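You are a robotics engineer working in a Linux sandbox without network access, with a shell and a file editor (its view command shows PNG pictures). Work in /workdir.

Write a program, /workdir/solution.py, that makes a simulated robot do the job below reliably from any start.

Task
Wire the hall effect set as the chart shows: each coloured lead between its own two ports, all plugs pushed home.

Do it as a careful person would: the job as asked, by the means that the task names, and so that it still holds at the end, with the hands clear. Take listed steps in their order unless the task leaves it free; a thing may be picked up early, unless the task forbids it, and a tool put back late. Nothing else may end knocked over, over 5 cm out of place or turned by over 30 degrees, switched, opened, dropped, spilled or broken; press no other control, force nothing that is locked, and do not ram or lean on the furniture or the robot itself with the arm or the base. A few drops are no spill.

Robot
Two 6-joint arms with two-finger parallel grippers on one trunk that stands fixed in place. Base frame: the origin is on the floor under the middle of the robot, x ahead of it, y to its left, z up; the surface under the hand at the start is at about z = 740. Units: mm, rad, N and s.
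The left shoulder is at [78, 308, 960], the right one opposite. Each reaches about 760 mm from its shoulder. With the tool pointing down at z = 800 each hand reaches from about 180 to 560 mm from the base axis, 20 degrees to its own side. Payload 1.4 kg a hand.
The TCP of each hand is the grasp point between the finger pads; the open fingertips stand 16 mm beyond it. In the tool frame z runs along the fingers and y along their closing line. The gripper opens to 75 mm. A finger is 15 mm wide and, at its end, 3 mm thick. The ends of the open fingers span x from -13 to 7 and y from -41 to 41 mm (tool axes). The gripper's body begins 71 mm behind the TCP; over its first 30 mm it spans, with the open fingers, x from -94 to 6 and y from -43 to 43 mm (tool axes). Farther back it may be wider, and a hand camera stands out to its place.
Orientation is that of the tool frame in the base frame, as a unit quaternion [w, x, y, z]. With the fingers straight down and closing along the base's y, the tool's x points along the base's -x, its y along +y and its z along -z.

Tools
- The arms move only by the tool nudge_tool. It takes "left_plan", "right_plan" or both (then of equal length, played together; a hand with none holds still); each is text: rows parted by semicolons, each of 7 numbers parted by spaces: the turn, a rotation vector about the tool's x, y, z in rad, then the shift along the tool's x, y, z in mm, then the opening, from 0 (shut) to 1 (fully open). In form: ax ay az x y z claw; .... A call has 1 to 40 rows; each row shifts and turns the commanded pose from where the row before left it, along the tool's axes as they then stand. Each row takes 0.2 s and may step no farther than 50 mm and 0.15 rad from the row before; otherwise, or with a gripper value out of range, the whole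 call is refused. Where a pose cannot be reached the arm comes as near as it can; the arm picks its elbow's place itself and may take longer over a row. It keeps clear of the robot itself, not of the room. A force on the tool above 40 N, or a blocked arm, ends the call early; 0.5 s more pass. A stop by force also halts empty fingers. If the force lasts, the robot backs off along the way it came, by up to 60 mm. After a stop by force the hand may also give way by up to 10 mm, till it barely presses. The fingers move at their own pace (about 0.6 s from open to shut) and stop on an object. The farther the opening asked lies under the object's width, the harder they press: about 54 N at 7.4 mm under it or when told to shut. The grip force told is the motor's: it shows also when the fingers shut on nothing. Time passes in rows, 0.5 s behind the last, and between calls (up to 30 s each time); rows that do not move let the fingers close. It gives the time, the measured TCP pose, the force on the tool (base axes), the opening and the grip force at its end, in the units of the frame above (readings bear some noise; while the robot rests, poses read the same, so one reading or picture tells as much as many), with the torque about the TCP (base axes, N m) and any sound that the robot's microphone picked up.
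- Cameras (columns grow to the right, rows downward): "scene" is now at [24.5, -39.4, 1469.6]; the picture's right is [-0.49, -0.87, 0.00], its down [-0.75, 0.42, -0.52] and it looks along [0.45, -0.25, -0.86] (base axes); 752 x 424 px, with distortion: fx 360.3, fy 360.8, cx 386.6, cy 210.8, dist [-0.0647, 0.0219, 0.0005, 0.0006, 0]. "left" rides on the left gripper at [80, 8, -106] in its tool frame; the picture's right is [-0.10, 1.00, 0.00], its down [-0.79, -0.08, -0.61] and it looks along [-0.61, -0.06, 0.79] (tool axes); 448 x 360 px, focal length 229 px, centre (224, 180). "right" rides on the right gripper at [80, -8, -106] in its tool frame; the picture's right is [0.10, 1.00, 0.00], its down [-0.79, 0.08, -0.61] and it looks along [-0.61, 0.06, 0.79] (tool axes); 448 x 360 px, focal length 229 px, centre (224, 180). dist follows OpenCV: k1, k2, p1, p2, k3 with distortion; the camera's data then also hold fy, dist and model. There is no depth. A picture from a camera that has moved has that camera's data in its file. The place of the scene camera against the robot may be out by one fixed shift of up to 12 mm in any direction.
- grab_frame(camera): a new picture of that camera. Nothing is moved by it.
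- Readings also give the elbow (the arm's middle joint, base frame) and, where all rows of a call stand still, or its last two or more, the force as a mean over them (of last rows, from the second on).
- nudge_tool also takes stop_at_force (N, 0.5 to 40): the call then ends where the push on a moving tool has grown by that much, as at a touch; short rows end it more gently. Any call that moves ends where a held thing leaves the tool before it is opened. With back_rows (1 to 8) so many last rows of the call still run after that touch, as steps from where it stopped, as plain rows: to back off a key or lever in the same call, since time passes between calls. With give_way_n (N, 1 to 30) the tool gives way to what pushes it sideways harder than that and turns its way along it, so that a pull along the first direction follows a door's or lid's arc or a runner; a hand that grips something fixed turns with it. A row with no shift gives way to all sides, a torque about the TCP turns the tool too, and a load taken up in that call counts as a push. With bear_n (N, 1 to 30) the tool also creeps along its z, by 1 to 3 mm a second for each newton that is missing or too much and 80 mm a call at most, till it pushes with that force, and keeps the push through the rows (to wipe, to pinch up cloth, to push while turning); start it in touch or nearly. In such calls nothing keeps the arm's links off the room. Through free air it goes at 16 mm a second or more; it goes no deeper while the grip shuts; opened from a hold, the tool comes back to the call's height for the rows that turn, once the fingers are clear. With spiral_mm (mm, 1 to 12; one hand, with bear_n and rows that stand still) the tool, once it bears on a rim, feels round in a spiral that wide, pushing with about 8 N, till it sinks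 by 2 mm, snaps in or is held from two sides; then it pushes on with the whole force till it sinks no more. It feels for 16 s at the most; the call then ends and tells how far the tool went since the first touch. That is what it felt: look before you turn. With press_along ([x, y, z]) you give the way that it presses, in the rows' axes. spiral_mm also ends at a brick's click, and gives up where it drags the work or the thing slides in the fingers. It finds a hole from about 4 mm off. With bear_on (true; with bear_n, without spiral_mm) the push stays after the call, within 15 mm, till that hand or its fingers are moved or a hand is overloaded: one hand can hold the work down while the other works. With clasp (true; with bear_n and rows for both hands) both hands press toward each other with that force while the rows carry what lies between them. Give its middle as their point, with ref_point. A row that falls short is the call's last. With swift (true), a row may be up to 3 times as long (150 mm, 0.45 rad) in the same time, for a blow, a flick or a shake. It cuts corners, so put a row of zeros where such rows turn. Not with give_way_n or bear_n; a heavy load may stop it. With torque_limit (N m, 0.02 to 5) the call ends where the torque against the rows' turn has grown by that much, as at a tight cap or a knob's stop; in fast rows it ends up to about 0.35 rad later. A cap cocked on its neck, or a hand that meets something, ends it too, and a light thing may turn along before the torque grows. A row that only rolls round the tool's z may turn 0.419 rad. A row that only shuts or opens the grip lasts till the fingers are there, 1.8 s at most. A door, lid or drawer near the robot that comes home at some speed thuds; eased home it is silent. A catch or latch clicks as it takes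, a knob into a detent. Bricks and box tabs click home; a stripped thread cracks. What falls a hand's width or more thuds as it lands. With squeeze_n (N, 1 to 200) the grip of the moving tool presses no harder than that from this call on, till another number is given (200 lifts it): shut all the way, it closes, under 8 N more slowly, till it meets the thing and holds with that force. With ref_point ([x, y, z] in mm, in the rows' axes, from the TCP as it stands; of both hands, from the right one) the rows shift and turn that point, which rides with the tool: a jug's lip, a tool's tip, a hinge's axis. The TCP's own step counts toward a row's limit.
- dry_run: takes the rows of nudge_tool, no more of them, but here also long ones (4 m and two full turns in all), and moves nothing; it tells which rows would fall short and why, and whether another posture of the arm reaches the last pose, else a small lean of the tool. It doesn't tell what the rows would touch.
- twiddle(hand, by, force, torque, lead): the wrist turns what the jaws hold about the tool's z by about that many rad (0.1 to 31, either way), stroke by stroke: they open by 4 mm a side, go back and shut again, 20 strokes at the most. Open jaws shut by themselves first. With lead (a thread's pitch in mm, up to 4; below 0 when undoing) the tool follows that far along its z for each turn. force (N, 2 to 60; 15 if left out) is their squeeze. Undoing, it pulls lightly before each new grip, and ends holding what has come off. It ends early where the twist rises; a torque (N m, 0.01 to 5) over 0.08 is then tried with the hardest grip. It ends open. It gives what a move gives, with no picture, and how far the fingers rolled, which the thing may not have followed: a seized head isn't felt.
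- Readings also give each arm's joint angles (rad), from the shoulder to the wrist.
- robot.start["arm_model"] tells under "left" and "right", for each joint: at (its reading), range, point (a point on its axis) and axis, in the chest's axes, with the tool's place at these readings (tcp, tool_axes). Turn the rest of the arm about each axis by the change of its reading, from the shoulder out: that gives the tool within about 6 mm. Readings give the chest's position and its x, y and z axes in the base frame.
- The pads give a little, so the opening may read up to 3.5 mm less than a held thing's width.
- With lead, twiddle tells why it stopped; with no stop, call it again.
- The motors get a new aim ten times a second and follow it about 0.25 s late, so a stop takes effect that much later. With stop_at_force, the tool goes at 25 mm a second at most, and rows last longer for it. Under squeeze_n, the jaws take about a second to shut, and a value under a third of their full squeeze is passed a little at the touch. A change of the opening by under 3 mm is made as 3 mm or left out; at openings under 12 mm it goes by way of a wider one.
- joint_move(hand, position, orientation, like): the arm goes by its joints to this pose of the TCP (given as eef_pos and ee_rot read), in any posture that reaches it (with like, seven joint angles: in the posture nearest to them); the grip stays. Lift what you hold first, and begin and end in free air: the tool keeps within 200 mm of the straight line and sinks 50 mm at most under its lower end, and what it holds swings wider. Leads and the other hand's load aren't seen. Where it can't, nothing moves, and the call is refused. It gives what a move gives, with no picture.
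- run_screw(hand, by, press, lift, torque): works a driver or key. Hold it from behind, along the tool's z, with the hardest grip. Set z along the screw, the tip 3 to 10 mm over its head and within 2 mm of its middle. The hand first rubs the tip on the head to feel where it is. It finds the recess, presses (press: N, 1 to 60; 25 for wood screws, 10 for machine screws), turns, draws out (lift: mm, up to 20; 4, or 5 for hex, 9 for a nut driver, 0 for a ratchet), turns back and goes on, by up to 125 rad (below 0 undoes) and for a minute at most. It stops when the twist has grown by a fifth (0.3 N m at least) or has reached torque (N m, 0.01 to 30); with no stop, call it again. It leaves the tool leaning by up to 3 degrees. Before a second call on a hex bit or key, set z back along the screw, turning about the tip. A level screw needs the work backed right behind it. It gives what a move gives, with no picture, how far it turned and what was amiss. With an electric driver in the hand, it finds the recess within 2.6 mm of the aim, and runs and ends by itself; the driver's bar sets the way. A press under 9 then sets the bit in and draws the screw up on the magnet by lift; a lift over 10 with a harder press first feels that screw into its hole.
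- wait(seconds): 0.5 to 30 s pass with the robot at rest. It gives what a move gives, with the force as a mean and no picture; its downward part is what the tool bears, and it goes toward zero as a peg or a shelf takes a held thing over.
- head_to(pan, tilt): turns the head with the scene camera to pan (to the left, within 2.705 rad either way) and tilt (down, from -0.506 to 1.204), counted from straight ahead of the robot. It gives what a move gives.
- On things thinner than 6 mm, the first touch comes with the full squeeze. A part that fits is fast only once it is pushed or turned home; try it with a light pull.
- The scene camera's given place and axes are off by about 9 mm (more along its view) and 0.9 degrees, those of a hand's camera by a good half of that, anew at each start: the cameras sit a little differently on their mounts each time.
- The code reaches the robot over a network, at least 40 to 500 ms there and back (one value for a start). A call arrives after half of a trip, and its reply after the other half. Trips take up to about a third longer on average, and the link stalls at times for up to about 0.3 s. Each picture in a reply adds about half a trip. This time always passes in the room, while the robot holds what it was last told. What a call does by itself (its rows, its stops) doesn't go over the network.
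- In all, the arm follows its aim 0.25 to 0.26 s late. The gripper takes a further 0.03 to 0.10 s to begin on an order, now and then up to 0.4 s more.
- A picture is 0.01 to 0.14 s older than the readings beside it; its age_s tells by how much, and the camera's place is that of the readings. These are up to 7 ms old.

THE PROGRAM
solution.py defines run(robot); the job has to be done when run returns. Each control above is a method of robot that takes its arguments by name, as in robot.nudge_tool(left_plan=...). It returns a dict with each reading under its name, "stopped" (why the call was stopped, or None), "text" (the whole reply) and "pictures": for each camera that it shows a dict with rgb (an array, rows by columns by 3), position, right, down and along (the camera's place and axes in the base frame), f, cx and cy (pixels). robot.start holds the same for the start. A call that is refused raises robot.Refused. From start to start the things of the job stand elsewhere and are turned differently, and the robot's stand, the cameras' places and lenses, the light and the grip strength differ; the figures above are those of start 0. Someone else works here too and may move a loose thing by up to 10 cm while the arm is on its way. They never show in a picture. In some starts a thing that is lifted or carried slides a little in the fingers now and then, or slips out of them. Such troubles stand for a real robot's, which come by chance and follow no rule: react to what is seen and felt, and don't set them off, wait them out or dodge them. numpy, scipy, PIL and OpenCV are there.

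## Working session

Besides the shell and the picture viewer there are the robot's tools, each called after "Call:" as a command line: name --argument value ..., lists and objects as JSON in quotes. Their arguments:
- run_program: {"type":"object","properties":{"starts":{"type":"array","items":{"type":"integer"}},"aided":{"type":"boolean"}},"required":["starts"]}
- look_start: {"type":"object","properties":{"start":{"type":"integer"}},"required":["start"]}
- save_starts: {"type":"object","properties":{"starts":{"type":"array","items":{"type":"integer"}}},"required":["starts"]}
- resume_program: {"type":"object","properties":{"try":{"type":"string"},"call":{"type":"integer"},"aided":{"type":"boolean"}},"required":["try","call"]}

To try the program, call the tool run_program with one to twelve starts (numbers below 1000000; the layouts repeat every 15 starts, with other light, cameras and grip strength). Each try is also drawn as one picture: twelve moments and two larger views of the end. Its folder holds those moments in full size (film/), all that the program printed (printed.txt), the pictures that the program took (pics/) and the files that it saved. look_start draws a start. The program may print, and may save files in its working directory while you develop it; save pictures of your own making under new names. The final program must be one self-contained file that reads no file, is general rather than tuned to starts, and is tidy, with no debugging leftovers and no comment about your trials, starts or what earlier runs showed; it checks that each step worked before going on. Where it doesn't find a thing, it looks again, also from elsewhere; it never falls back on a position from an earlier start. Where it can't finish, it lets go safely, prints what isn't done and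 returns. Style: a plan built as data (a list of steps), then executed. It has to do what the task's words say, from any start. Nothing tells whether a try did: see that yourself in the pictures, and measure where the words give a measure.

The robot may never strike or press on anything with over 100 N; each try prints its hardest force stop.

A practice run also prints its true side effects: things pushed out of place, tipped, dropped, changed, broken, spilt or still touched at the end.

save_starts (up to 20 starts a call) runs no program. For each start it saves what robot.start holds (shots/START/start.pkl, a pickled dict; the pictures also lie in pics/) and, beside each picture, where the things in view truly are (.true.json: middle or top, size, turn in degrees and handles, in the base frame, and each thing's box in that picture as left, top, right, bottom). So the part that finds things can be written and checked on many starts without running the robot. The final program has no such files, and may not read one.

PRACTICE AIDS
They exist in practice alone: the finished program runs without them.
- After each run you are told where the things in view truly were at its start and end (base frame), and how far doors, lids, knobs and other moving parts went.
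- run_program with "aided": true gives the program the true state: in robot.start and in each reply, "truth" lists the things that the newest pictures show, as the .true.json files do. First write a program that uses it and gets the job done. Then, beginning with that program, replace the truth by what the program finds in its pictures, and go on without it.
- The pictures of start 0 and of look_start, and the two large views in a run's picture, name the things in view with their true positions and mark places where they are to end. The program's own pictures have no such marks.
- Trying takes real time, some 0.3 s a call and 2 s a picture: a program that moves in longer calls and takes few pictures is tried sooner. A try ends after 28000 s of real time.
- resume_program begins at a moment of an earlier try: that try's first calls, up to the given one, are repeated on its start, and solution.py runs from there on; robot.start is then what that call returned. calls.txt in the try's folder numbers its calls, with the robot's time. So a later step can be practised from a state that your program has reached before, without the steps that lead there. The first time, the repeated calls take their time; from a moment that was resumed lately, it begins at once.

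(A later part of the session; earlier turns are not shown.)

```bash
cd /workdir && cat src/c_bench.py src/f_plan.py
```

```text
# ---------------------------------------------------------------- the set in pictures

# The bench frame has its origin on the table under the middle of the three boxes' fronts; x points into the boxes.
TABLE_HEIGHT, BOX_HEIGHT, BOX_DEPTH, ROW_END, PORT_HEIGHT = 740.0, 70.0, 100.0, 325.0, 35.0
MAT_END, MAT_FRONT = 425.0, -335.0
PORT_NAMES = ["GUARD", "OUT+", "OUT-", "SHIELD", "1", "2", "3", "4", "PROBE", "HI", "LO", "FIELD"]
PORTS = np.array([[0, y, PORT_HEIGHT] for y in (290, 245, 200, 112.5, 67.5, 22.5, -22.5, -67.5, -112.5, -200, -245, -290)])
ON_STAGE = np.abs(PORTS[:, 1]) < 150          # light rings on the dark stage; the others are dark on cream
AHEAD, LEFT, UP = np.eye(3)


def level_pose(x, y, z, yaw):
    return pose([x, y, z], turn([0, 0, yaw]))


def box_probes():
    """Points on and around the three boxes, and how light each should look."""
    stage, sides = np.arange(-140, 141, 20.0), np.r_[np.arange(170, 321, 15.0), np.arange(-320, -169, 15.0)]
    patches = [(grid([5, 50, 95], stage[np.abs(stage) > 45], [BOX_HEIGHT]), -0.8),
               (grid([0], stage, [6, 20]), -1.0),
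               (grid([5, 13, 55], sides, [BOX_HEIGHT]), 1.2),
               (grid([25, 45, 75, 95], [-320, -170, 170, 320], [BOX_HEIGHT]), 1.2),
               (grid([0], sides, [8, 20, 64]), 0.2),
               (grid([-7], stage, [0]), -0.1),
               (grid([106], sides, [BOX_HEIGHT]), 0.0),
               (grid([5, 25, 45, 75, 95], [-330, 330], [BOX_HEIGHT]), 0.0),
               (grid([25, 45, 75], [-160, -150, 150, 160], [BOX_HEIGHT]), -0.3)]
    return np.vstack([points for points, _ in patches]), np.concatenate([[light] * len(points) for points, light in patches])


def find_bench(view, near=None):
    """The bench frame in the frame of a scene picture, and how well the boxes fit there (1 at best)."""
    probes, lights = box_probes()
    lights = unit(lights - lights.mean())
    steps = np.linspace(-1, 1, 5)
    tries = grid(np.arange(400, 701, 20.0), np.arange(-260, 261, 20.0), np.arange(-0.3, 0.31, 0.075))
    if near is not None:
        tries = np.r_[near[:2, 3], math.atan2(near[1, 0], near[0, 0])] + grid(steps * 20, steps * 20, steps * 0.03)
    for blur, span in ((5, 14.0), (3, 6.0), (1.7, 2.5), (1.3, 1.0), (1.3, 0.0)):
        points = probes @ yaw_rotations(tries[:, 2]).transpose(0, 2, 1) + np.c_[tries[:, :2], [TABLE_HEIGHT] * len(tries)][:, None]
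        values = sample(cv2.GaussianBlur(view.grey, (0, 0), blur), view.project(points), view.grey.mean())
        scores = values @ lights / (values.std(axis=1) * math.sqrt(len(lights)) + 30)
        x, y, yaw = tries[scores.argmax()]
        tries = grid(x + steps * span, y + steps * span, yaw + steps * span / 250)
    return level_pose(x, y, TABLE_HEIGHT, yaw), scores.max()


def socket_pattern(on_stage, scale):
    """How a socket looks at so many cells a millimetre, and the cells that count."""
    steps = np.arange(-int(10.5 * scale), int(10.5 * scale) + 1) / scale
    radius = np.hypot(*np.meshgrid(steps, steps))
    ring, hole = (1 / (1 + np.exp((radius - size) / 0.45)) for size in (7.0, 2.5))
    return ring - hole if on_stage else -ring, radius < 10


def socket_candidates(view):
    """Pixels that look like sockets, each with whether it is of the stage's kind."""
    face = plane_grid(UP * PORT_HEIGHT, -LEFT, -UP, np.arange(-400, 400.0), np.arange(-75, 75.0))
    pixels = view.project(face)
    image = sample(view.grey, pixels)
    found = []
    for on_stage in (False, True):
        score = correlate(image, *socket_pattern(on_stage, 1), grain=4.0)
        found += [(pixels[row, column], on_stage) for row, column in peaks(score, 0.7, 9)[:14]]
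    return found


def locate_socket(view, pixel, on_stage, hidden):
    """The exact pixel of a socket near a pixel, or None where it is not seen whole."""
    steps = np.arange(-42, 43) / 3
    middle = view.on_plane(pixel, np.zeros(3), AHEAD)
    pixels = view.project(plane_grid(middle, -LEFT, -UP, steps, steps))
    rim = pixels[18:67:4, 18:67:4]
    if not view.sees(rim).all() or sample(hidden, rim, 1.0).mean() > 0.04:
        return None
    score = correlate(sample(view.grey, pixels), *socket_pattern(on_stage, 3), grain=4.0)[33:52, 33:52]
    row, column = np.unravel_index(score.argmax(), score.shape)
    down, right = (np.array([row, column]) + peak_offset(score, row, column) - 9) / 3
    return view.project(middle - UP * down - LEFT * right) if score.max() > 0.82 else None


def find_sockets(view, hidden, ports, doubt):
    """Pixels of those of the ports that a hand's picture shows, if its camera is turned by up to doubt rad."""
    found = socket_candidates(view)
    if not found or not ports:
        return {}
    eye, ports = view.frame[:3, 3], np.array(ports)
    seen = view.rays(np.array([pixel for pixel, _ in found]))
    seen /= np.linalg.norm(seen, axis=1, keepdims=True)
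    distance = np.linalg.norm(PORTS[ports] - eye, axis=1)
    wanted = (PORTS[ports] - eye) / distance[:, None]
    alike = np.array([[on_stage == ON_STAGE[port] for port in ports] for _, on_stage in found])
    pairs = np.argwhere(alike & (np.linalg.norm(seen[:, None] - wanted, axis=2) < doubt))
    best, matches, twist = 0.0, [], np.eye(3)
    for (a, i), (b, j) in itertools.combinations_with_replacement(pairs.tolist(), 2):
        if (a == b) != (i == j):
            continue
        u, _, vt = np.linalg.svd(wanted[[i, j]].T @ seen[[a, b]] + 1e-3 * np.eye(3))
        rotation = u @ np.diag([1, 1, np.linalg.det(u @ vt)]) @ vt
        misses = np.where(alike, np.linalg.norm((seen @ rotation.T)[:, None] - wanted, axis=2) * distance, 99)
        near = np.flatnonzero(misses.min(axis=0) < 4 + 30 * doubt)
        score = np.sum(1 - misses.min(axis=0)[near] / 25) - 0.8 * (np.linalg.norm(turn_vector(rotation)) / doubt) ** 2
        if score > best:
            best, matches, twist = score, [(ports[k], found[misses[:, k].argmin()][0]) for k in near], rotation
    turned = view.moved(pose(eye, twist @ view.frame[:3, :3]))
    exact = {int(port): locate_socket(turned, pixel, ON_STAGE[port], hidden) for port, pixel in matches}
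    return {port: pixel for port, pixel in exact.items() if pixel is not None}


# A finger as convex parts; each point is tool x, distance out from the pad, tool z.
FINGER_TIP = np.array([6.0, 1.2, 16.0])
FINGER_END = np.array([[6, 0, 16], [6, 2.4, 16], [-5, 0, 16], [-5, 2.4, 16], [-29, 0, -12], [-29, 6, -12], [6, 0, -12], [6, 7, -12.0]])
FINGER_ROOT = np.array([[-29, 0, -12], [-29, 6, -12], [6, 0, -12], [6, 7, -12], [7, 24, -53], [6, 25, -64], [6, 0, -64], [-66, 0, -64.0]])
PALM = grid([-94.0, 6], [-43.0, 43], [-101.0, -62])


def on_finger(points, opening, way):
    """Points of the finger model in the tool frame; way is 1 or -1, the finger's side."""
    return (points + LEFT * opening / 2) * [1, way, 1]


def outline_mask(view, parts, scale=1, corner=(0, 0), size=None):
    """Where convex parts cover the picture, or a window of it drawn scale times as fine."""
    mask = np.zeros(size or view.grey.shape, np.uint8)
    for points in parts:
        pixels = np.clip((view.project(points) - corner + 0.5) * scale - 0.5, -5e3, 5e3)
        cv2.fillConvexPoly(mask, cv2.convexHull(np.round(pixels * 16).astype(np.int32)), 1, shift=4)
    return mask.astype(np.float32)


def hand_mask(view, opening):
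    """Where the gripper hides the picture; the view's frame is the camera's pose on the tool."""
    fingers = [on_finger(part, opening, way) for part in (FINGER_END, FINGER_ROOT) for way in (-1, 1)]
    return outline_mask(view, fingers + [PALM])


def find_fingertips(view, opening, reach):
    """Pixels of the fingertips that stand out clearly; the view's frame is the camera's pose on the tool."""
    tips = {}
    for way in (-1, 1):
        expected = view.project(on_finger(FINGER_TIP, opening, way))
        column, row = np.round(expected).astype(int)
        shape = outline_mask(view, [on_finger(FINGER_END, opening, way)], 4, (column - 9, row - 5), (80, 76))
        shape = cv2.GaussianBlur(cv2.resize(shape, (19, 20), interpolation=cv2.INTER_AREA), (0, 0), 0.6)
        window = np.log(view.grey[row - 5 - reach:row + 15 + reach, column - 9 - reach:column + 10 + reach] + 25)
        score = cv2.matchTemplate(window, -shape, cv2.TM_CCOEFF_NORMED)
        down, right = np.unravel_index(score.argmax(), score.shape)
        if score.max() > 0.9 and 0 < min(down, right) and max(down, right) < 2 * reach:
            tips[way] = expected + (np.array([down, right]) + peak_offset(score, down, right) - reach)[::-1]
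    return tips


# ---------------------------------------------------------------- choosing grips and places

BEST_TILT, PLUG_TILTS, CORD_TILTS = 0.5, (0.5, 0.6, 0.4, 0.7, 0.3), (0.25, 0.45)
PIN = AHEAD * PIN_TIP
PIN_DEPTH = PIN_TIP - SLEEVE_END
DROOP = 1.0                   # mm by which a plug sinks in the fingers once it is lifted
NEAREST_CAMERA = 196.0        # mm ahead of the trunk's axis that a low hand's camera has to stay


def hand_is_clear(tool, opening, filled, margin=4.0):
    """Whether the hand keeps off the boxes and off the plugs in the filled ports."""
    shares = np.linspace(0, 1, 6)[:, None, None]
    edges = [np.vstack([FINGER_END[:4], FINGER_ROOT[:4]]), np.vstack([FINGER_END[[6, 7, 4, 5]], FINGER_ROOT[[7, 5, 6, 4]]])]
    finger = (edges[0] * shares + edges[1] * (1 - shares)).reshape(-1, 3)
    camera = grid([62, 98], [-24, 24], [-122, -90])
    x, y, z = apply(tool, np.vstack([on_finger(finger, opening, 1), on_finger(finger, opening, -1), PALM, camera])).T
    boxes = (x > -margin) & (np.abs(y) < ROW_END + margin) & (z < BOX_HEIGHT + margin + 45 * ((np.abs(y) < 25) & (x > 25)))
    plugs = [(np.abs(y - PORTS[port, 1]) < 9) & (x > -75) & (z < PORT_HEIGHT + 9) for port in filled]
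    return not (boxes.any() or np.any(plugs))


class Grip:
    """A way for an arm to take a lying plug or cord: from behind, or backward, with the hand on the side of the pin."""

    def __init__(self, arm, piece, tilt, backward=False):
        self.arm, self.piece, self.tilt, self.backward = arm, piece, tilt, backward
        self.aside, self.opening, self.risk = 0.0, 2 * piece.radius + 11, 0.0
        if piece.lead:
            self.along, self.cost = 0.0, 4.5 + 2 * tilt + backward + piece.lead / 70
        else:
            self.along = 5.0 if backward else -11.0 - 15 * max(BEST_TILT - tilt, 0)
            self.cost = 6 * abs(tilt - BEST_TILT) + 1.5 * backward

    def tool(self, raised=0.0):
        """The tool's pose with the fingertips so far over the table."""
        rotation = hand_rotation(self.piece.yaw + math.pi * self.backward, self.tilt)
        x, y, _ = apply(self.piece.frame, [self.along, self.aside, 0])
        return pose([x, y, raised - (rotation @ FINGER_TIP)[2]], rotation)

    def held(self, tool=None):
        """The piece's pose in the tool frame once the fingers, standing on the table, have closed on it and lifted it."""
        tool = self.tool() if tool is None else shifted(tool, -UP * apply(tool, FINGER_TIP * [1, 0, 1])[2])
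        lying = inverse(tool) @ shifted(self.piece.frame, -UP * DROOP)
        axis, side = unit(lying[:3, 0] * [1, 0, 1]), LEFT * np.sign(lying[1, 1])
        return pose(lying[:3, 3] * [1, 0, 1], np.array([axis, side, np.cross(axis, side)]).T)

    def moved_to(self, piece):
        """The grip as it stands when the hand has laid what it holds there."""
        moved = copy.copy(self)
        moved.piece, moved.aside, moved.opening = piece, 0.0, 2 * piece.radius + 9
        return moved

    def is_possible(self, filled):
        arm = self.arm
        if not hand_is_clear(self.tool(), self.opening, filled):
            return False
        joints = [arm.solve(self.tool(raised)) for raised in (-4, 60)]
        if any(q is None for q in joints):
            return False
        self.cost += 3 * max(1.0 - joints[0][2], 0) + 0.5 * abs(joints[0][5])
        return apply(arm.chain.forward(arm.calibration.reading(joints[0], 0)), arm.mount[:3, 3])[0] > NEAREST_CAMERA

    def avoid(self, view, shares, slop):
        """Shifts and narrows the grip away from other cords; gives the risk of pinching one that remains."""
        alongs, asides, radius = np.arange(-34, 35.0), np.arange(-22, 23.0), self.piece.radius
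        points = grid(alongs, asides, [CORD_RADIUS + 0.5 - self.piece.position[2]]).reshape(len(alongs), len(asides), 3)
        around = clutter(view, shares, self.piece, points, slop)
        options = []
        for shift in (0, -3, -6, 3, 7) if self.backward or self.piece.lead else (0, -3, -6):
            forward = (alongs - self.along - shift) * (-1 if self.backward else 1)
            under = np.clip(np.minimum(forward + 2, 12 - forward) / slop + 1, 0, 1)[:, None]
            sides = [min((10 * np.max(around * under * (way * asides > radius) * np.clip((gap + 2 - way * asides) / slop + 1, 0, 1))
                          + 6 * math.exp((radius - gap) / 1.7) + 0.02 * gap, gap) for gap in radius + np.array([2.5, 3.5, 5, 7]))
                     for way in (1, -1)]
            options.append((sides[0][0] + sides[1][0] + 0.1 * abs(shift), shift, sides[0][1], sides[1][1]))
        risk, shift, left, right = min(options)
        self.along, self.aside, self.opening = self.along + shift, (left - right) / 2, left + right
        return risk + 3 * around[np.abs(alongs) < 14][:, np.abs(asides) < 3].mean(axis=1).max()


def aimed(held, port, roll, depth, shift=(0.0, 0.0), lean=(0.0, 0.0)):
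    """The tool's pose with the held plug's pin so deep in a port, the hand rolled about the pin and leant about its tip."""
    return pose(PORTS[port] + [depth, *shift], turn([0, *lean]) @ turn([roll, 0, 0])) @ pose(-PIN) @ inverse(held)


def roll_for(arm, held, port):
    """The roll toward its own side with which an arm reaches a port at ease, and its cost; None if it cannot."""
    options = []
    for roll in -arm.outward * np.array([0.0, 0.2, 0.4, 0.55]):
        if 0.24 < held[2, 0] < 0.74 and hand_is_clear(aimed(held, port, roll, PIN_DEPTH), 11, [], 0.0):
            joints = arm.solve(aimed(held, port, roll, PIN_DEPTH + 6))
            if joints is not None and joints[2] > 0.75:
                options.append((4 * abs(roll) + 12 * max(1.1 - joints[2], 0), roll))
    return min(options)[::-1] if options else None


def uncrossed(one, other, port, other_port):
    """Whether two plugs of a lead lie in the order of their ports, so that wiring them twists no loop into the cord."""
    return (one[1] - other[1]) * (PORTS[port, 1] - PORTS[other_port, 1]) > 0


def likeliest_shift(guesses, misses):
    """Where on the box's front to put the pin next, from weighted guesses at the hole's place and the places that were missed."""
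    shifts = grid(*[np.arange(-8, 8.1, 0.5)] * 2)
    belief = sum(weight * (1 + np.sum(((shifts - guess) / [1.3, 1.8]) ** 2, axis=1) / 4) ** -3 for guess, weight in guesses)
    for miss in misses:
        belief *= 1 - 0.9 / (1 + np.exp((np.linalg.norm(shifts - miss, axis=1) - 1.8) / 0.4))
    return shifts[cv2.GaussianBlur(belief.reshape(33, 33), (0, 0), 2.6, borderType=cv2.BORDER_CONSTANT).argmax()]


def laying_path(grip, tail, toward):
    """Tool poses that let the hanging plug down at tail and lay its cord behind it, bending toward a point."""
    arm = grip.arm
    side = math.copysign(1, apply(inverse(tail.frame), toward)[1])
    shoulder = apply(inverse(arm.bench), arm.chain.points[0])
    poses = []
    for height, back, aside, tilt in ((465, 0, 0, 1.2), (420, 0, 0, 1.2), (385, 40, 0, 1.1), (325, 105, 0, 1.0),
                                      (255, 130, 35, 0.8), (175, 100, 90, 0.65)):
        point = apply(tail.frame, [24 - back, side * aside, height - SLEEVE_RADIUS])
        yaw = math.atan2(*(point - shoulder)[1::-1]) * min(height / 420, 1)
        poses.append(pose(point + heading(yaw) * (-45 if grip.backward else 32), hand_rotation(yaw, tilt)))
    return poses


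def raising_path(arm, tool):
    """Tool poses that lift a lead straight up from where its plug was taken, as far as the arm reaches."""
    shoulder = apply(inverse(arm.bench), arm.chain.points[0])
    place = tool[:3, 3] * [1, 1, 0]
    yaw = math.atan2(*(place - shoulder)[1::-1])
    poses = [pose(place + UP * height, hand_rotation(yaw, tilt)) for height, tilt in ((200, 0.7), (340, 0.95), (465, 1.2))]
    return [p for p in poses if arm.solve(p) is not None]


def looking_along(arm, y):
    """The tool's pose with its camera over the plugs at y, looking along the row toward the other arm."""
    rotation = turn(-LEFT * 0.4) @ hand_rotation(-arm.outward * math.pi / 2, 0.45)
    return pose([-16, y, 104] - (rotation @ arm.mount[:3, 3]) * [1, 1, 0], rotation)


def tethered(point, piece, anchors):
    """The nearest point to which a piece of a lead can go without pulling at an end that is plugged in."""
    for anchor in anchors:
        point = anchor + (point - anchor) * min(1.0, (CORD_LENGTH - 25 - piece.lead) / np.linalg.norm(point - anchor))
    return point
```

```bash
cd /workdir && cat src/d_plugs.py
```

```text
# ---------------------------------------------------------------- leads and plugs in pictures

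# A plug's frame has its origin in the middle of the sleeve and its x axis toward the pin.
SLEEVE_RADIUS, SLEEVE_END, PIN_TIP, BOOT_END = 5.5, 15.0, 31.0, -25.0
CORD_RADIUS, CORD_LENGTH, CORD_STEP = 2.0, 350.0, 5.0
HUES = {"red": (2, 0.95), "yellow": (50, 1.0), "green": (132, 0.48), "blue": (-138, 0.78)}   # degrees, strength
COLOURS = [*HUES, "white", "black"]


def plain_ground(rgb, mask, window):
    """The colour of the plain surface that fills most of the mask, with its shading but without thin things on it."""
    overall = np.median(rgb[mask] if mask.any() else rgb.reshape(-1, 3), axis=0)
    local = cv2.medianBlur(np.where(mask[..., None], rgb, overall).astype(np.uint8), window).astype(np.float32)
    return np.maximum(cv2.blur(local, (window // 3, window // 3)), 0.3 * overall + 1).astype(np.float32)


def chroma(rgb, hue):
    """How far the colours go toward a hue (in degrees), and how far aside from it."""
    a, b = rgb[..., 0] - (rgb[..., 1] + rgb[..., 2]) / 2, (rgb[..., 1] - rgb[..., 2]) * 0.866
    cos, sin = math.cos(math.radians(hue)), math.sin(math.radians(hue))
    return a * cos + b * sin, np.abs(b * cos - a * sin)


def colour_shares(rgb, ground):
    """For each lead colour, how much of each pixel has it (0 to 1), against a grey ground."""
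    ratio = rgb / ground
    light = ratio.mean(axis=-1)
    shares = {}
    for colour, (hue, strength) in HUES.items():
        toward, aside = chroma(ratio, hue)
        shares[colour] = (toward - 1.7 * np.maximum(aside - 0.04, 0) - 0.08) / (0.7 * strength)
    tint = np.hypot(*chroma(ratio, 0))
    brightest = np.clip(255 / ground.mean(axis=-1) - 1, 0.18, 0.6)
    shares["white"] = (ratio.min(axis=-1) - 1.05) / (0.65 * brightest) - np.maximum(tint - 0.25 * light, 0) * 4
    shares["black"] = (0.72 - light) / 0.32 - np.maximum(tint - 0.1, 0) * 6
    return {colour: np.clip(share, 0, 1).astype(np.float32) for colour, share in shares.items()}


def table_mask(view, hidden=0.0):
    """Where a picture shows the table in front of the boxes and beside them."""
    boxes = outline_mask(view, [grid([-1, BOX_DEPTH], [-ROW_END, ROW_END], [0, BOX_HEIGHT])])
    rows, columns = np.indices(view.grey.shape)
    rays = view.rays(np.stack([columns, rows], axis=-1))
    reach = view.frame[0, 3] + rays[..., 0] * view.frame[2, 3] / np.maximum(-rays[..., 2], 1e-3)
    return (rays[..., 2] < -0.1) & (reach < BOX_DEPTH) & (boxes + hidden == 0)


def table_shares(view, window, hidden=0.0):
    """The colour shares of what lies on the table; not a number elsewhere."""
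    on_table = table_mask(view, hidden)
    shares = colour_shares(view.rgb, plain_ground(view.rgb, on_table, window))
    return {colour: np.where(on_table, share, np.nan) for colour, share in shares.items()}


def read_chart(view):
    """The two ports of each colour, from the row of twelve dots on the chart behind the boxes; None if it is unclear."""
    slots = np.array([0, 1, 2, 4, 5, 6, 7, 8, 9, 11, 12, 13.0])
    sheet = sample(view.rgb, view.project(plane_grid(np.array([220.0, 330, 380]), -LEFT, -UP, np.arange(0, 660, 2.0), np.arange(0, 310, 2.0))))
    middle = sheet[30:130, 90:240].reshape(-1, 3)
    paper = np.median(middle[middle.sum(axis=1) >= np.median(middle.sum(axis=1))], axis=0)
    shares = colour_shares(sheet, np.broadcast_to(paper + 1, sheet.shape))
    inked = [colour for colour in COLOURS if colour != "white"]
    dots = np.stack([cv2.GaussianBlur(shares[colour], (0, 0), 2.0) for colour in inked], axis=-1)
    spots = np.vstack([peaks(dots[..., k], 0.3, 7)[:10, ::-1] for k in range(len(inked))]).astype(float)
    lines = [a + (slots - first)[:, None] * (b - a) / apart
             for a, b in itertools.permutations(spots, 2) for apart in range(4, 14)
             if 12 < (b[0] - a[0]) / apart < 20 and abs(b[1] - a[1]) < 0.12 * (b[0] - a[0])
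             for first in slots if first + apart in slots]
    if not lines:
        return None
    values = np.stack([sample(dots[..., k].copy(), np.array(lines)) for k in range(len(inked))], axis=-1)
    best = values[np.sort(values, axis=1)[:, -2:].sum(axis=(1, 2)).argmax()]
    names = [inked[ink.argmax()] if ink.max() > 0.3 else "white" for ink in best]
    chart = {colour: [port for port, name in enumerate(names) if name == colour] for colour in COLOURS}
    return chart if all(len(ports) == 2 for ports in chart.values()) else None


def plug_probes(eyes, slack):
    """Points inside and outside a plug's outline, in its frame, for cameras at eyes (in that frame).

    Gives the points (cameras by points by 3) and, for each, its part of the outline and its sign.
    """
    distance = np.linalg.norm(eyes, axis=1, keepdims=True)
    across = np.linalg.norm(eyes[:, 1:], axis=1, keepdims=True)
    toward = eyes * [0, 1, 1] / across
    side = np.cross([1.0, 0, 0], toward)
    stretch = slack * distance / across
    behind = np.where(eyes[:, :1] < 0, 1.0, -1.0)
    points, parts, signs = [], [], []

    def add(part, sign, along, aside, raised=0.0):
        points.append(np.array([1.0, 0, 0]) * along + side * aside + toward * raised)
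        parts.append(part)
        signs.append(sign)

    for way in (-1, 1):
        for along in (-12, -6, 0, 6, 12):
            add("side", 1, along, way * (SLEEVE_RADIUS - slack))
            add("side", -1, along, way * (SLEEVE_RADIUS + slack))
            add("core", 1, along, way * 1.5)
        for aside in (2.6, 3.6):
            rim = behind * math.sqrt(SLEEVE_RADIUS ** 2 - aside ** 2)
            add("front", 1, SLEEVE_END - stretch, way * aside, rim)
            add("front", -1, SLEEVE_END + stretch, way * aside, rim)
        for along in (20, 26):
            add("ahead", -1, along + stretch, way * 3.2, behind * 4)
        for along, radius in ((-19, 3.9), (-23, 3.1)):
            add("boot", 1, along, way * max(radius - slack, 0))
            add("boot", -1, along, way * (radius + slack), -behind * 2)
    for along in (36, 42):
        add("ahead", -1, along + stretch, 0)
    for along in (-27, -31):
        add("cord", 1, along, 0)
    return np.stack(points, axis=1), np.array(parts), np.array(signs)


PART_WEIGHTS = {"side": 0.3, "core": 0.22, "front": 0.2, "boot": 0.16, "cord": 0.12, "ahead": 0.25}


def plug_scores(view, share, origins, rotations, slack):
    """How well plugs at these poses fit a colour's share of the picture; 1 is a perfect fit."""
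    eyes = np.einsum("nij,ni->nj", rotations, view.frame[:3, 3] - origins)
    probes, parts, signs = plug_probes(eyes, slack)
    values = sample(share, view.project(origins[:, None] + probes @ rotations.transpose(0, 2, 1)), np.nan)
    values = np.where(np.isnan(values), 0.3, values)
    weights = np.array([sign * PART_WEIGHTS[part] / np.sum((parts == part) & (signs == sign))
                        for part, sign in zip(parts, signs)])
    return values @ weights


def trace_cord(view, share, start, yaw, length):
    """Points, CORD_STEP apart, along the cord that leaves a point of the table in a direction, as far as it is seen."""
    paths, yaws, scores, seen = np.array([[[*start[:2], CORD_RADIUS]]]), np.array([yaw]), np.zeros(1), np.ones((1, 1))
    for _ in range(int(length / CORD_STEP)):
        parents, bends = grid(np.arange(len(paths)), np.linspace(-0.6, 0.6, 9)).T
        parents = parents.astype(int)
        yaws = yaws[parents] + bends
        ends = paths[parents, -1] + yaw_rotations(yaws)[:, :, 0] * CORD_STEP
        values = np.minimum(np.nan_to_num(sample(share, view.project(ends), np.nan), nan=0.25), 0.8)
        values *= (ends[:, 0] < -12) | (np.abs(ends[:, 1]) > ROW_END + 12)
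        again = np.linalg.norm(paths[parents, :-4] - ends[:, None], axis=2) < 5
        scores = scores[parents] + values * ~again.any(axis=1) - 1.5 * bends ** 2
        order = np.argsort(-scores)
        cells = np.round(np.c_[ends[order, :2] / 2, yaws[order] / 0.25])
        kept = order[np.sort(np.unique(cells, axis=0, return_index=True)[1])[:80]]
        paths = np.concatenate([paths[parents[kept]], ends[kept, None]], axis=1)
        yaws, scores, seen = yaws[kept], scores[kept], np.c_[seen[parents[kept]], values[kept]]
    return paths[0, :np.cumsum(seen[0] - 0.35).argmax() + 1]


class Plug:
    """A plug as seen lying on the table."""

    name, radius, lead = "plug", SLEEVE_RADIUS, 0.0
    widths = (8.0, 11.6)          # what the opening reads with it held

    def __init__(self, colour, position, yaw, score=1.0):
        self.colour, self.position, self.yaw, self.score = colour, np.asarray(position, float), wrap(yaw), score
        self.frame = level_pose(*position, yaw)

    def __repr__(self):
        return f"{self.colour} {self.name} at {self.position[0]:.0f}, {self.position[1]:.0f}, turned {math.degrees(self.yaw):.0f}"

    def at(self, position):
        """The same piece at another place of the table."""
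        moved = copy.copy(self)
        Plug.__init__(moved, self.colour, [*position[:2], self.radius], self.yaw, self.score)
        return moved

    def plug(self):
        """The plug that lies at this piece."""
        return self

    def cord(self, view, share, length):
        return trace_cord(view, share, apply(self.frame, AHEAD * BOOT_END), self.yaw + math.pi, length)

    def seen_in(self, view, share):
        """The same plug as a closer picture shows it; None if it is not there."""
        x, y, _ = self.position
        near = [plug for plug in find_plugs(view, share, self.colour, table_area(x - 45, x + 45, y - 45, y + 45), 4, self.yaw)
                if plug.score > 0.55 and abs(wrap(plug.yaw - self.yaw)) < 0.6]
        return min(near, key=lambda plug: np.linalg.norm(plug.position - self.position), default=None)

    def laid(self, place):
        """Where it lies when the plug lies at a place."""
        return place


class Cord(Plug):
    """A straight bit of cord on the table, headed toward its loose plug, whose middle is lead mm further along."""

    name, radius, widths = "cord", CORD_RADIUS, (0.45, 4.6)

    def __init__(self, colour, position, yaw, score, lead):
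        super().__init__(colour, position, yaw, score)
        self.lead, self.trail = lead, 0.9 * min(lead, 130)

    def plug(self):
        return Plug(self.colour, self.position + heading(self.yaw) * self.trail, self.yaw)

    def seen_in(self, view, share):
        asides, turns = grid(np.arange(-20, 21.0), np.arange(-0.6, 0.61, 0.1)).T
        middles = apply(self.frame, LEFT * asides[:, None])
        probes = grid(np.arange(-12, 13, 4.0), [-5, -0.7, 0.7, 5], [0]) @ yaw_rotations(self.yaw + turns).transpose(0, 2, 1)
        values = np.nan_to_num(sample(share, view.project(middles[:, None] + probes))).reshape(len(turns), -1, 4)
        scores = values.mean(axis=1) @ [-0.5, 0.5, 0.5, -0.5]
        best = (scores - np.abs(asides) / 70 - np.abs(turns) / 5).argmax()
        return Cord(self.colour, middles[best], self.yaw + turns[best], scores[best], self.lead) if scores[best] > 0.5 else None

    def laid(self, place):
        return Cord(self.colour, place.position - heading(place.yaw) * self.trail, place.yaw, 1.0, self.lead)


def fit_lying_plug(view, share, colour, position, yaws, span):
    """The best fitting plug within span mm of a position, from rough to fine."""
    pixel = np.linalg.norm(position - view.frame[:3, 3]) / view.focal[0]
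    steps = np.linspace(-1, 1, 5)
    for fine in (0, 1, 2, 3):
        slack = max(0.9 * pixel, (2.6, 1.8, 1.2, 0.9)[fine])
        tries = grid(steps * span, steps * span * (0.6 if fine else 0.5), yaws)
        rotations = yaw_rotations(tries[:, 2])
        origins = position + rotations[:, :, 0] * tries[:, :1] + rotations[:, :, 1] * tries[:, 1:2]
        scores = plug_scores(view, share, origins, rotations, slack)
        best = scores.argmax()
        position, yaw = origins[best], tries[best, 2]
        yaws, span = yaw + steps * (0.16, 0.08, 0.04, 0.0)[fine], (3.6, 1.8, 0.9, 0.0)[fine]
    score = plug_scores(view, share, position[None], yaw_rotations(np.array([yaw])), max(1.2 * pixel, 1.8))[0]
    return Plug(colour, position, yaw, float(score))


def find_plugs(view, share, colour, area, most, likely_yaw=None):
    """Plugs of one colour that lie in an area (a grid of points 1 mm apart), the best fit first; the cord tells which end is which."""
    flat = np.nan_to_num(sample(share, view.project(area)))
    disc = cv2.getStructuringElement(cv2.MORPH_ELLIPSE, (11, 11)).astype(np.float32)
    thick = cv2.filter2D(flat, -1, disc / disc.sum())
    stout = cv2.GaussianBlur(np.maximum(thick - 0.45, 0), (0, 0), 5) * (thick > 0.45)
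    stout *= cv2.blur(flat, (41, 41)) < 0.7

    def merit(plug):
        expected = 0 if likely_yaw is None else math.cos(plug.yaw - likely_yaw)
        return plug.score + 0.025 * len(plug.cord(view, share, 50)) + 0.08 * expected

    plugs = []
    for row, column in peaks(stout, 0.02, 13)[:most]:
        plug = fit_lying_plug(view, share, colour, area[row, column], np.radians(np.arange(0, 360, 12.0)), 7.0)
        if plug.score > 0.3:
            plugs += [plug, fit_lying_plug(view, share, colour, plug.position, plug.yaw + math.pi + np.linspace(-0.2, 0.2, 3), 10.0)]
    kept = []
    for plug in sorted(plugs, key=merit, reverse=True):
        if all(abs(along) > 30 or abs(aside) > 8 for along, aside, _ in (apply(inverse(k.frame), plug.position) for k in kept)):
            kept.append(plug)
    return kept


def table_area(x_from, x_to, y_from, y_to):
    """Points 1 mm apart at the height of a lying plug's axis."""
    return plane_grid(UP * SLEEVE_RADIUS, LEFT, AHEAD, np.arange(y_from, y_to), np.arange(x_from, x_to))


def clutter(view, shares, piece, points, slop):
    """How much of other things lies at a grid of points around a plug or cord (given in its frame); its shadow does not count."""
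    pixels = view.project(apply(piece.frame, points))
    seen = {colour: np.nan_to_num(sample(share, pixels)) for colour, share in shares.items()}
    beyond = np.abs(points[..., 1]) - piece.radius
    seen[piece.colour] *= beyond > 2 * slop
    patches, _ = ndimage.label(seen["black"] > 0.6)
    sizes = np.bincount(patches[beyond > 3 * slop], minlength=patches.max() + 1)
    seen["black"] *= (patches > 0) & (sizes[patches] > 10)
    return np.clip(np.max(list(seen.values()), axis=0) * 2 - 0.5, 0, 1)


# The edges of a held plug: place along it, radius, degrees to both sides of its top, weight, and whether they are on its outline.
HELD_EDGES = [(14.5, 5.4, (7, 25, 43, 60), 1.6, 1), (11, 5.4, (90,), 0.2, 1), (-15, 5.4, (10, 35, 60), 0.3, 0),
              (-15, 5.4, (90, 110, 130), 0.3, 1), (-20, 3.5, (100,), 0.12, 1), (-23, 3.1, (100,), 0.12, 1),
              (-25, 2.9, (100, 130), 0.3, 1), (-25, 2.9, (12, 40), 0.2, 0), (-30, 1.9, (90,), 0.5, 1)]


def likeness(ratio, colour):
    """How like a lead's colour each pixel is, in light or shade; ratio is the picture over the table's colour."""
    if colour not in HUES:
        return np.log(ratio.min(axis=-1) + 0.1) if colour == "white" else -np.log(ratio.max(axis=-1) + 0.1)
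    toward, aside = chroma(ratio / (ratio.mean(axis=-1, keepdims=True) + 0.15), HUES[colour][0])
    return np.clip((toward - aside) / HUES[colour][1], 0, 1.5)


def fit_held_plug(view, ground, colour, held):
    """The pose in the tool frame, near held, at which a plug fits the picture of the hand that holds it, and how well."""
    along, radius, angle, weight, outline = np.array([(x, r, math.radians(way * a), w / len(angles), on) for x, r, angles, w, on in HELD_EDGES
                                                      for a in angles for way in (-1, 1)]).T
    inner, outer = (np.c_[along, (radius + d) * np.sin(angle), (radius + d) * np.cos(angle)] for d in (-0.72, 0.72))
    beyond = np.vstack([grid([SLEEVE_END], [-3, 0, 3], [8, 10.5])[:6 * (colour != "black")], grid([-28], [-4, 4], [0]), grid([-32], [-4, 4], [0])])
    like, light = likeness(view.rgb / ground, colour), np.log(view.grey + 15)
    share = colour_shares(view.rgb, np.broadcast_to(ground, view.rgb.shape))[colour]
    sight = unit(-apply(inverse(held), view.frame[:3, 3]) * [1, 0, 1])
    ways = np.array([np.cross(sight, LEFT), sight, LEFT])
    tries = grid(np.arange(-9, 9.1, 0.75), [0], [-0.5, 0.5], np.arange(-0.45, 0.37, 0.03), [0])
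    for span in (1, 1, 0.5, 0.25, 0):
        rotations = np.array([turn([0, -pitch, yaw]) for pitch, yaw in tries[:, 3:]])
        inside, outside, clear = (view.project(apply(held, (tries[:, :3] @ ways)[:, None] + points @ rotations.transpose(0, 2, 1)))
                                  for points in (inner, outer, beyond))
        edges = np.abs(sample(light, inside) - sample(light, outside))
        steps = np.where((outline == 0) | ((along > 14) & (colour not in HUES)), edges, sample(like, inside) - sample(like, outside))
        fits = (0.55 * steps / (np.abs(steps) + 0.4) + 0.45 * edges / (edges + 0.4)) @ weight / weight.sum() - 0.04 * sample(share, clear).sum(axis=1)
        best = (fits - 0.02 * np.log1p((tries / [1.5, 3, 0.8, 0.04, 0.04]) ** 2).sum(axis=1)).argmax()
        found = held @ pose(tries[best, :3] @ ways, rotations[best])
        tries = tries[best] + grid(*[[-span, 0, span]] * 5) * [0.6, 3, 0.6, 0.03, 0.06]
    return found, fits[best]


# The edges of a plug seen from its side: points along and aside of its middle, how far they rise toward the camera, the way out, weight.
SIDE_EDGES = [(grid([-12, -9, -6, -3], [5.5], [0]), LEFT, 0.5), (grid([0, 3, 6, 9], [5.5], [0]), LEFT, 0.5),
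              (grid([-15], [4.4, 4.9], [0]), -AHEAD, 1.0), (grid([-15], [0.8, 2.4], [5.2]), -AHEAD, 0.5),
              (grid([15], [3, 4.3], [4]), AHEAD, 0.5), (grid([-25], [2.5], [0]), -AHEAD, 0.3),
              (np.array([[-18, 3.75, 0], [-20, 3.5, 0], [-22, 3.25, 0]]), LEFT, 0.3)]


def standing_out(view, port):
    """How far the plug in a port stands out from home, in a picture from over the row; None if it is not seen clearly."""
    side = unit(np.cross(view.frame[:3, 3] - PORTS[port], AHEAD))
    outs, fits = np.arange(-6, 15, 0.2), 0.0
    middles = plane_grid(PORTS[port] - AHEAD * SLEEVE_END, -AHEAD, side, outs, np.arange(-9, 9, 0.3))[:, :, None]
    for (points, outward, weight), way in itertools.product(SIDE_EDGES, (-1, 1)):
        axes = np.array([AHEAD, side * way, np.cross(AHEAD, side)])
        inside, outside = (sample(view.rgb, view.project(middles + (points + outward * d) @ axes)) for d in (-0.7, 0.7))
        step = np.linalg.norm(((inside - outside) / (inside + outside + 40).mean(axis=-1, keepdims=True)).mean(axis=2), axis=-1)
        fits = fits + weight * step / (step + 0.25) / (2 * sum(weight for *_, weight in SIDE_EDGES))
    row, column = np.unravel_index(fits.argmax(), fits.shape)
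    clear = fits.max() > max(0.33, 0.045 + fits[:, np.abs(outs - outs[column]) > 2.6].max())
    return outs[column] + 0.2 * peak_offset(fits, row, column)[1] if clear else None


class Survey:
    """What a scene picture shows of the leads."""

    def __init__(self, view):
        self.view, self.shares = view, table_shares(view, 15)
        pixels = view.project(table_area(-340, 0, -420, 420)[::4, ::4])
        self.maps = {colour: np.nan_to_num(sample(cv2.dilate(np.nan_to_num(share), np.ones((2, 2))), pixels)) > 0.45
                     for colour, share in self.shares.items()}

    def plugs(self, colour):
        """The loose plugs of a colour, the surest first; beyond the mat only bright ones whose cord is seen."""
        side, front = (MAT_END + 80, MAT_FRONT - 20) if colour in HUES else (MAT_END - 12, MAT_FRONT + 12)
        found = find_plugs(self.view, self.shares[colour], colour, table_area(front, 60, -side, side), 10)
        return [plug for plug in found if plug.score > 0.5
                and (max(plug.position[0] + 20, apply(plug.frame, AHEAD * PIN_TIP)[0] - 3) < 0 or abs(plug.position[1]) > ROW_END)
                and (abs(plug.position[1]) < MAT_END - 10 or len(plug.cord(self.view, self.shares[colour], 100)) > 18)]

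    def cords(self, colour, plugs, anchors):
        """Straight bits of a lead's cord, traced from its loose plugs and, less surely, from the port that holds it."""
        share = self.shares[colour]
        traces = [(plug.cord(self.view, share, 200), -BOOT_END, 0.7) for plug in plugs]
        for anchor in anchors:
            start = self.view.on_plane(self.view.project(anchor), np.zeros(3), UP)
            points = trace_cord(self.view, share, start, math.pi, CORD_LENGTH)
            traces.append((points[:15:-1], CORD_LENGTH - BOOT_END - len(points) * CORD_STEP, 0.3))
        found = []
        for points, lead, trust in traces:
            for k in range(3, len(points) - 3, 2):
                before, after = (math.atan2(*(points[n] - points[n + 3])[1::-1]) for n in (k - 3, k))
                bend = wrap(after - before)
                if abs(bend) < 0.6 and 55 <= lead + k * CORD_STEP <= 240:
                    found.append(Cord(colour, points[k], before + bend / 2, trust - abs(bend) / 2, lead + k * CORD_STEP))
        return found

    def touches(self, colour, others):
        near = ndimage.binary_dilation(self.maps[colour], iterations=2)
        return any((near & self.maps[other])[4:-8].sum() > 1 for other in others)

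    def in_front_of(self, port):
        """How much each colour stands out right in front of a port; black and white do not show against the boxes, and get a guess."""
        steps = np.arange(-12, 13.0)
        rgb = sample(self.view.rgb, self.view.project(PORTS[port] + grid([-3], steps, steps)))
        shares = colour_shares(rgb, np.median(self.view.rgb[table_mask(self.view)], axis=0) + 0 * rgb)
        return {colour: share.max() - np.median(share) if colour in HUES else 0.3 for colour, share in shares.items()}

    def crowding(self, colour, points):
        """How thickly the other leads lie about these points of the table."""
        others = np.any([cells for name, cells in self.maps.items() if name != colour], axis=0).astype(np.float32)
        return sample(cv2.GaussianBlur(others, (0, 0), 3.2), (points[..., 1::-1] + [420, 340]) / 4, 1.0)
```

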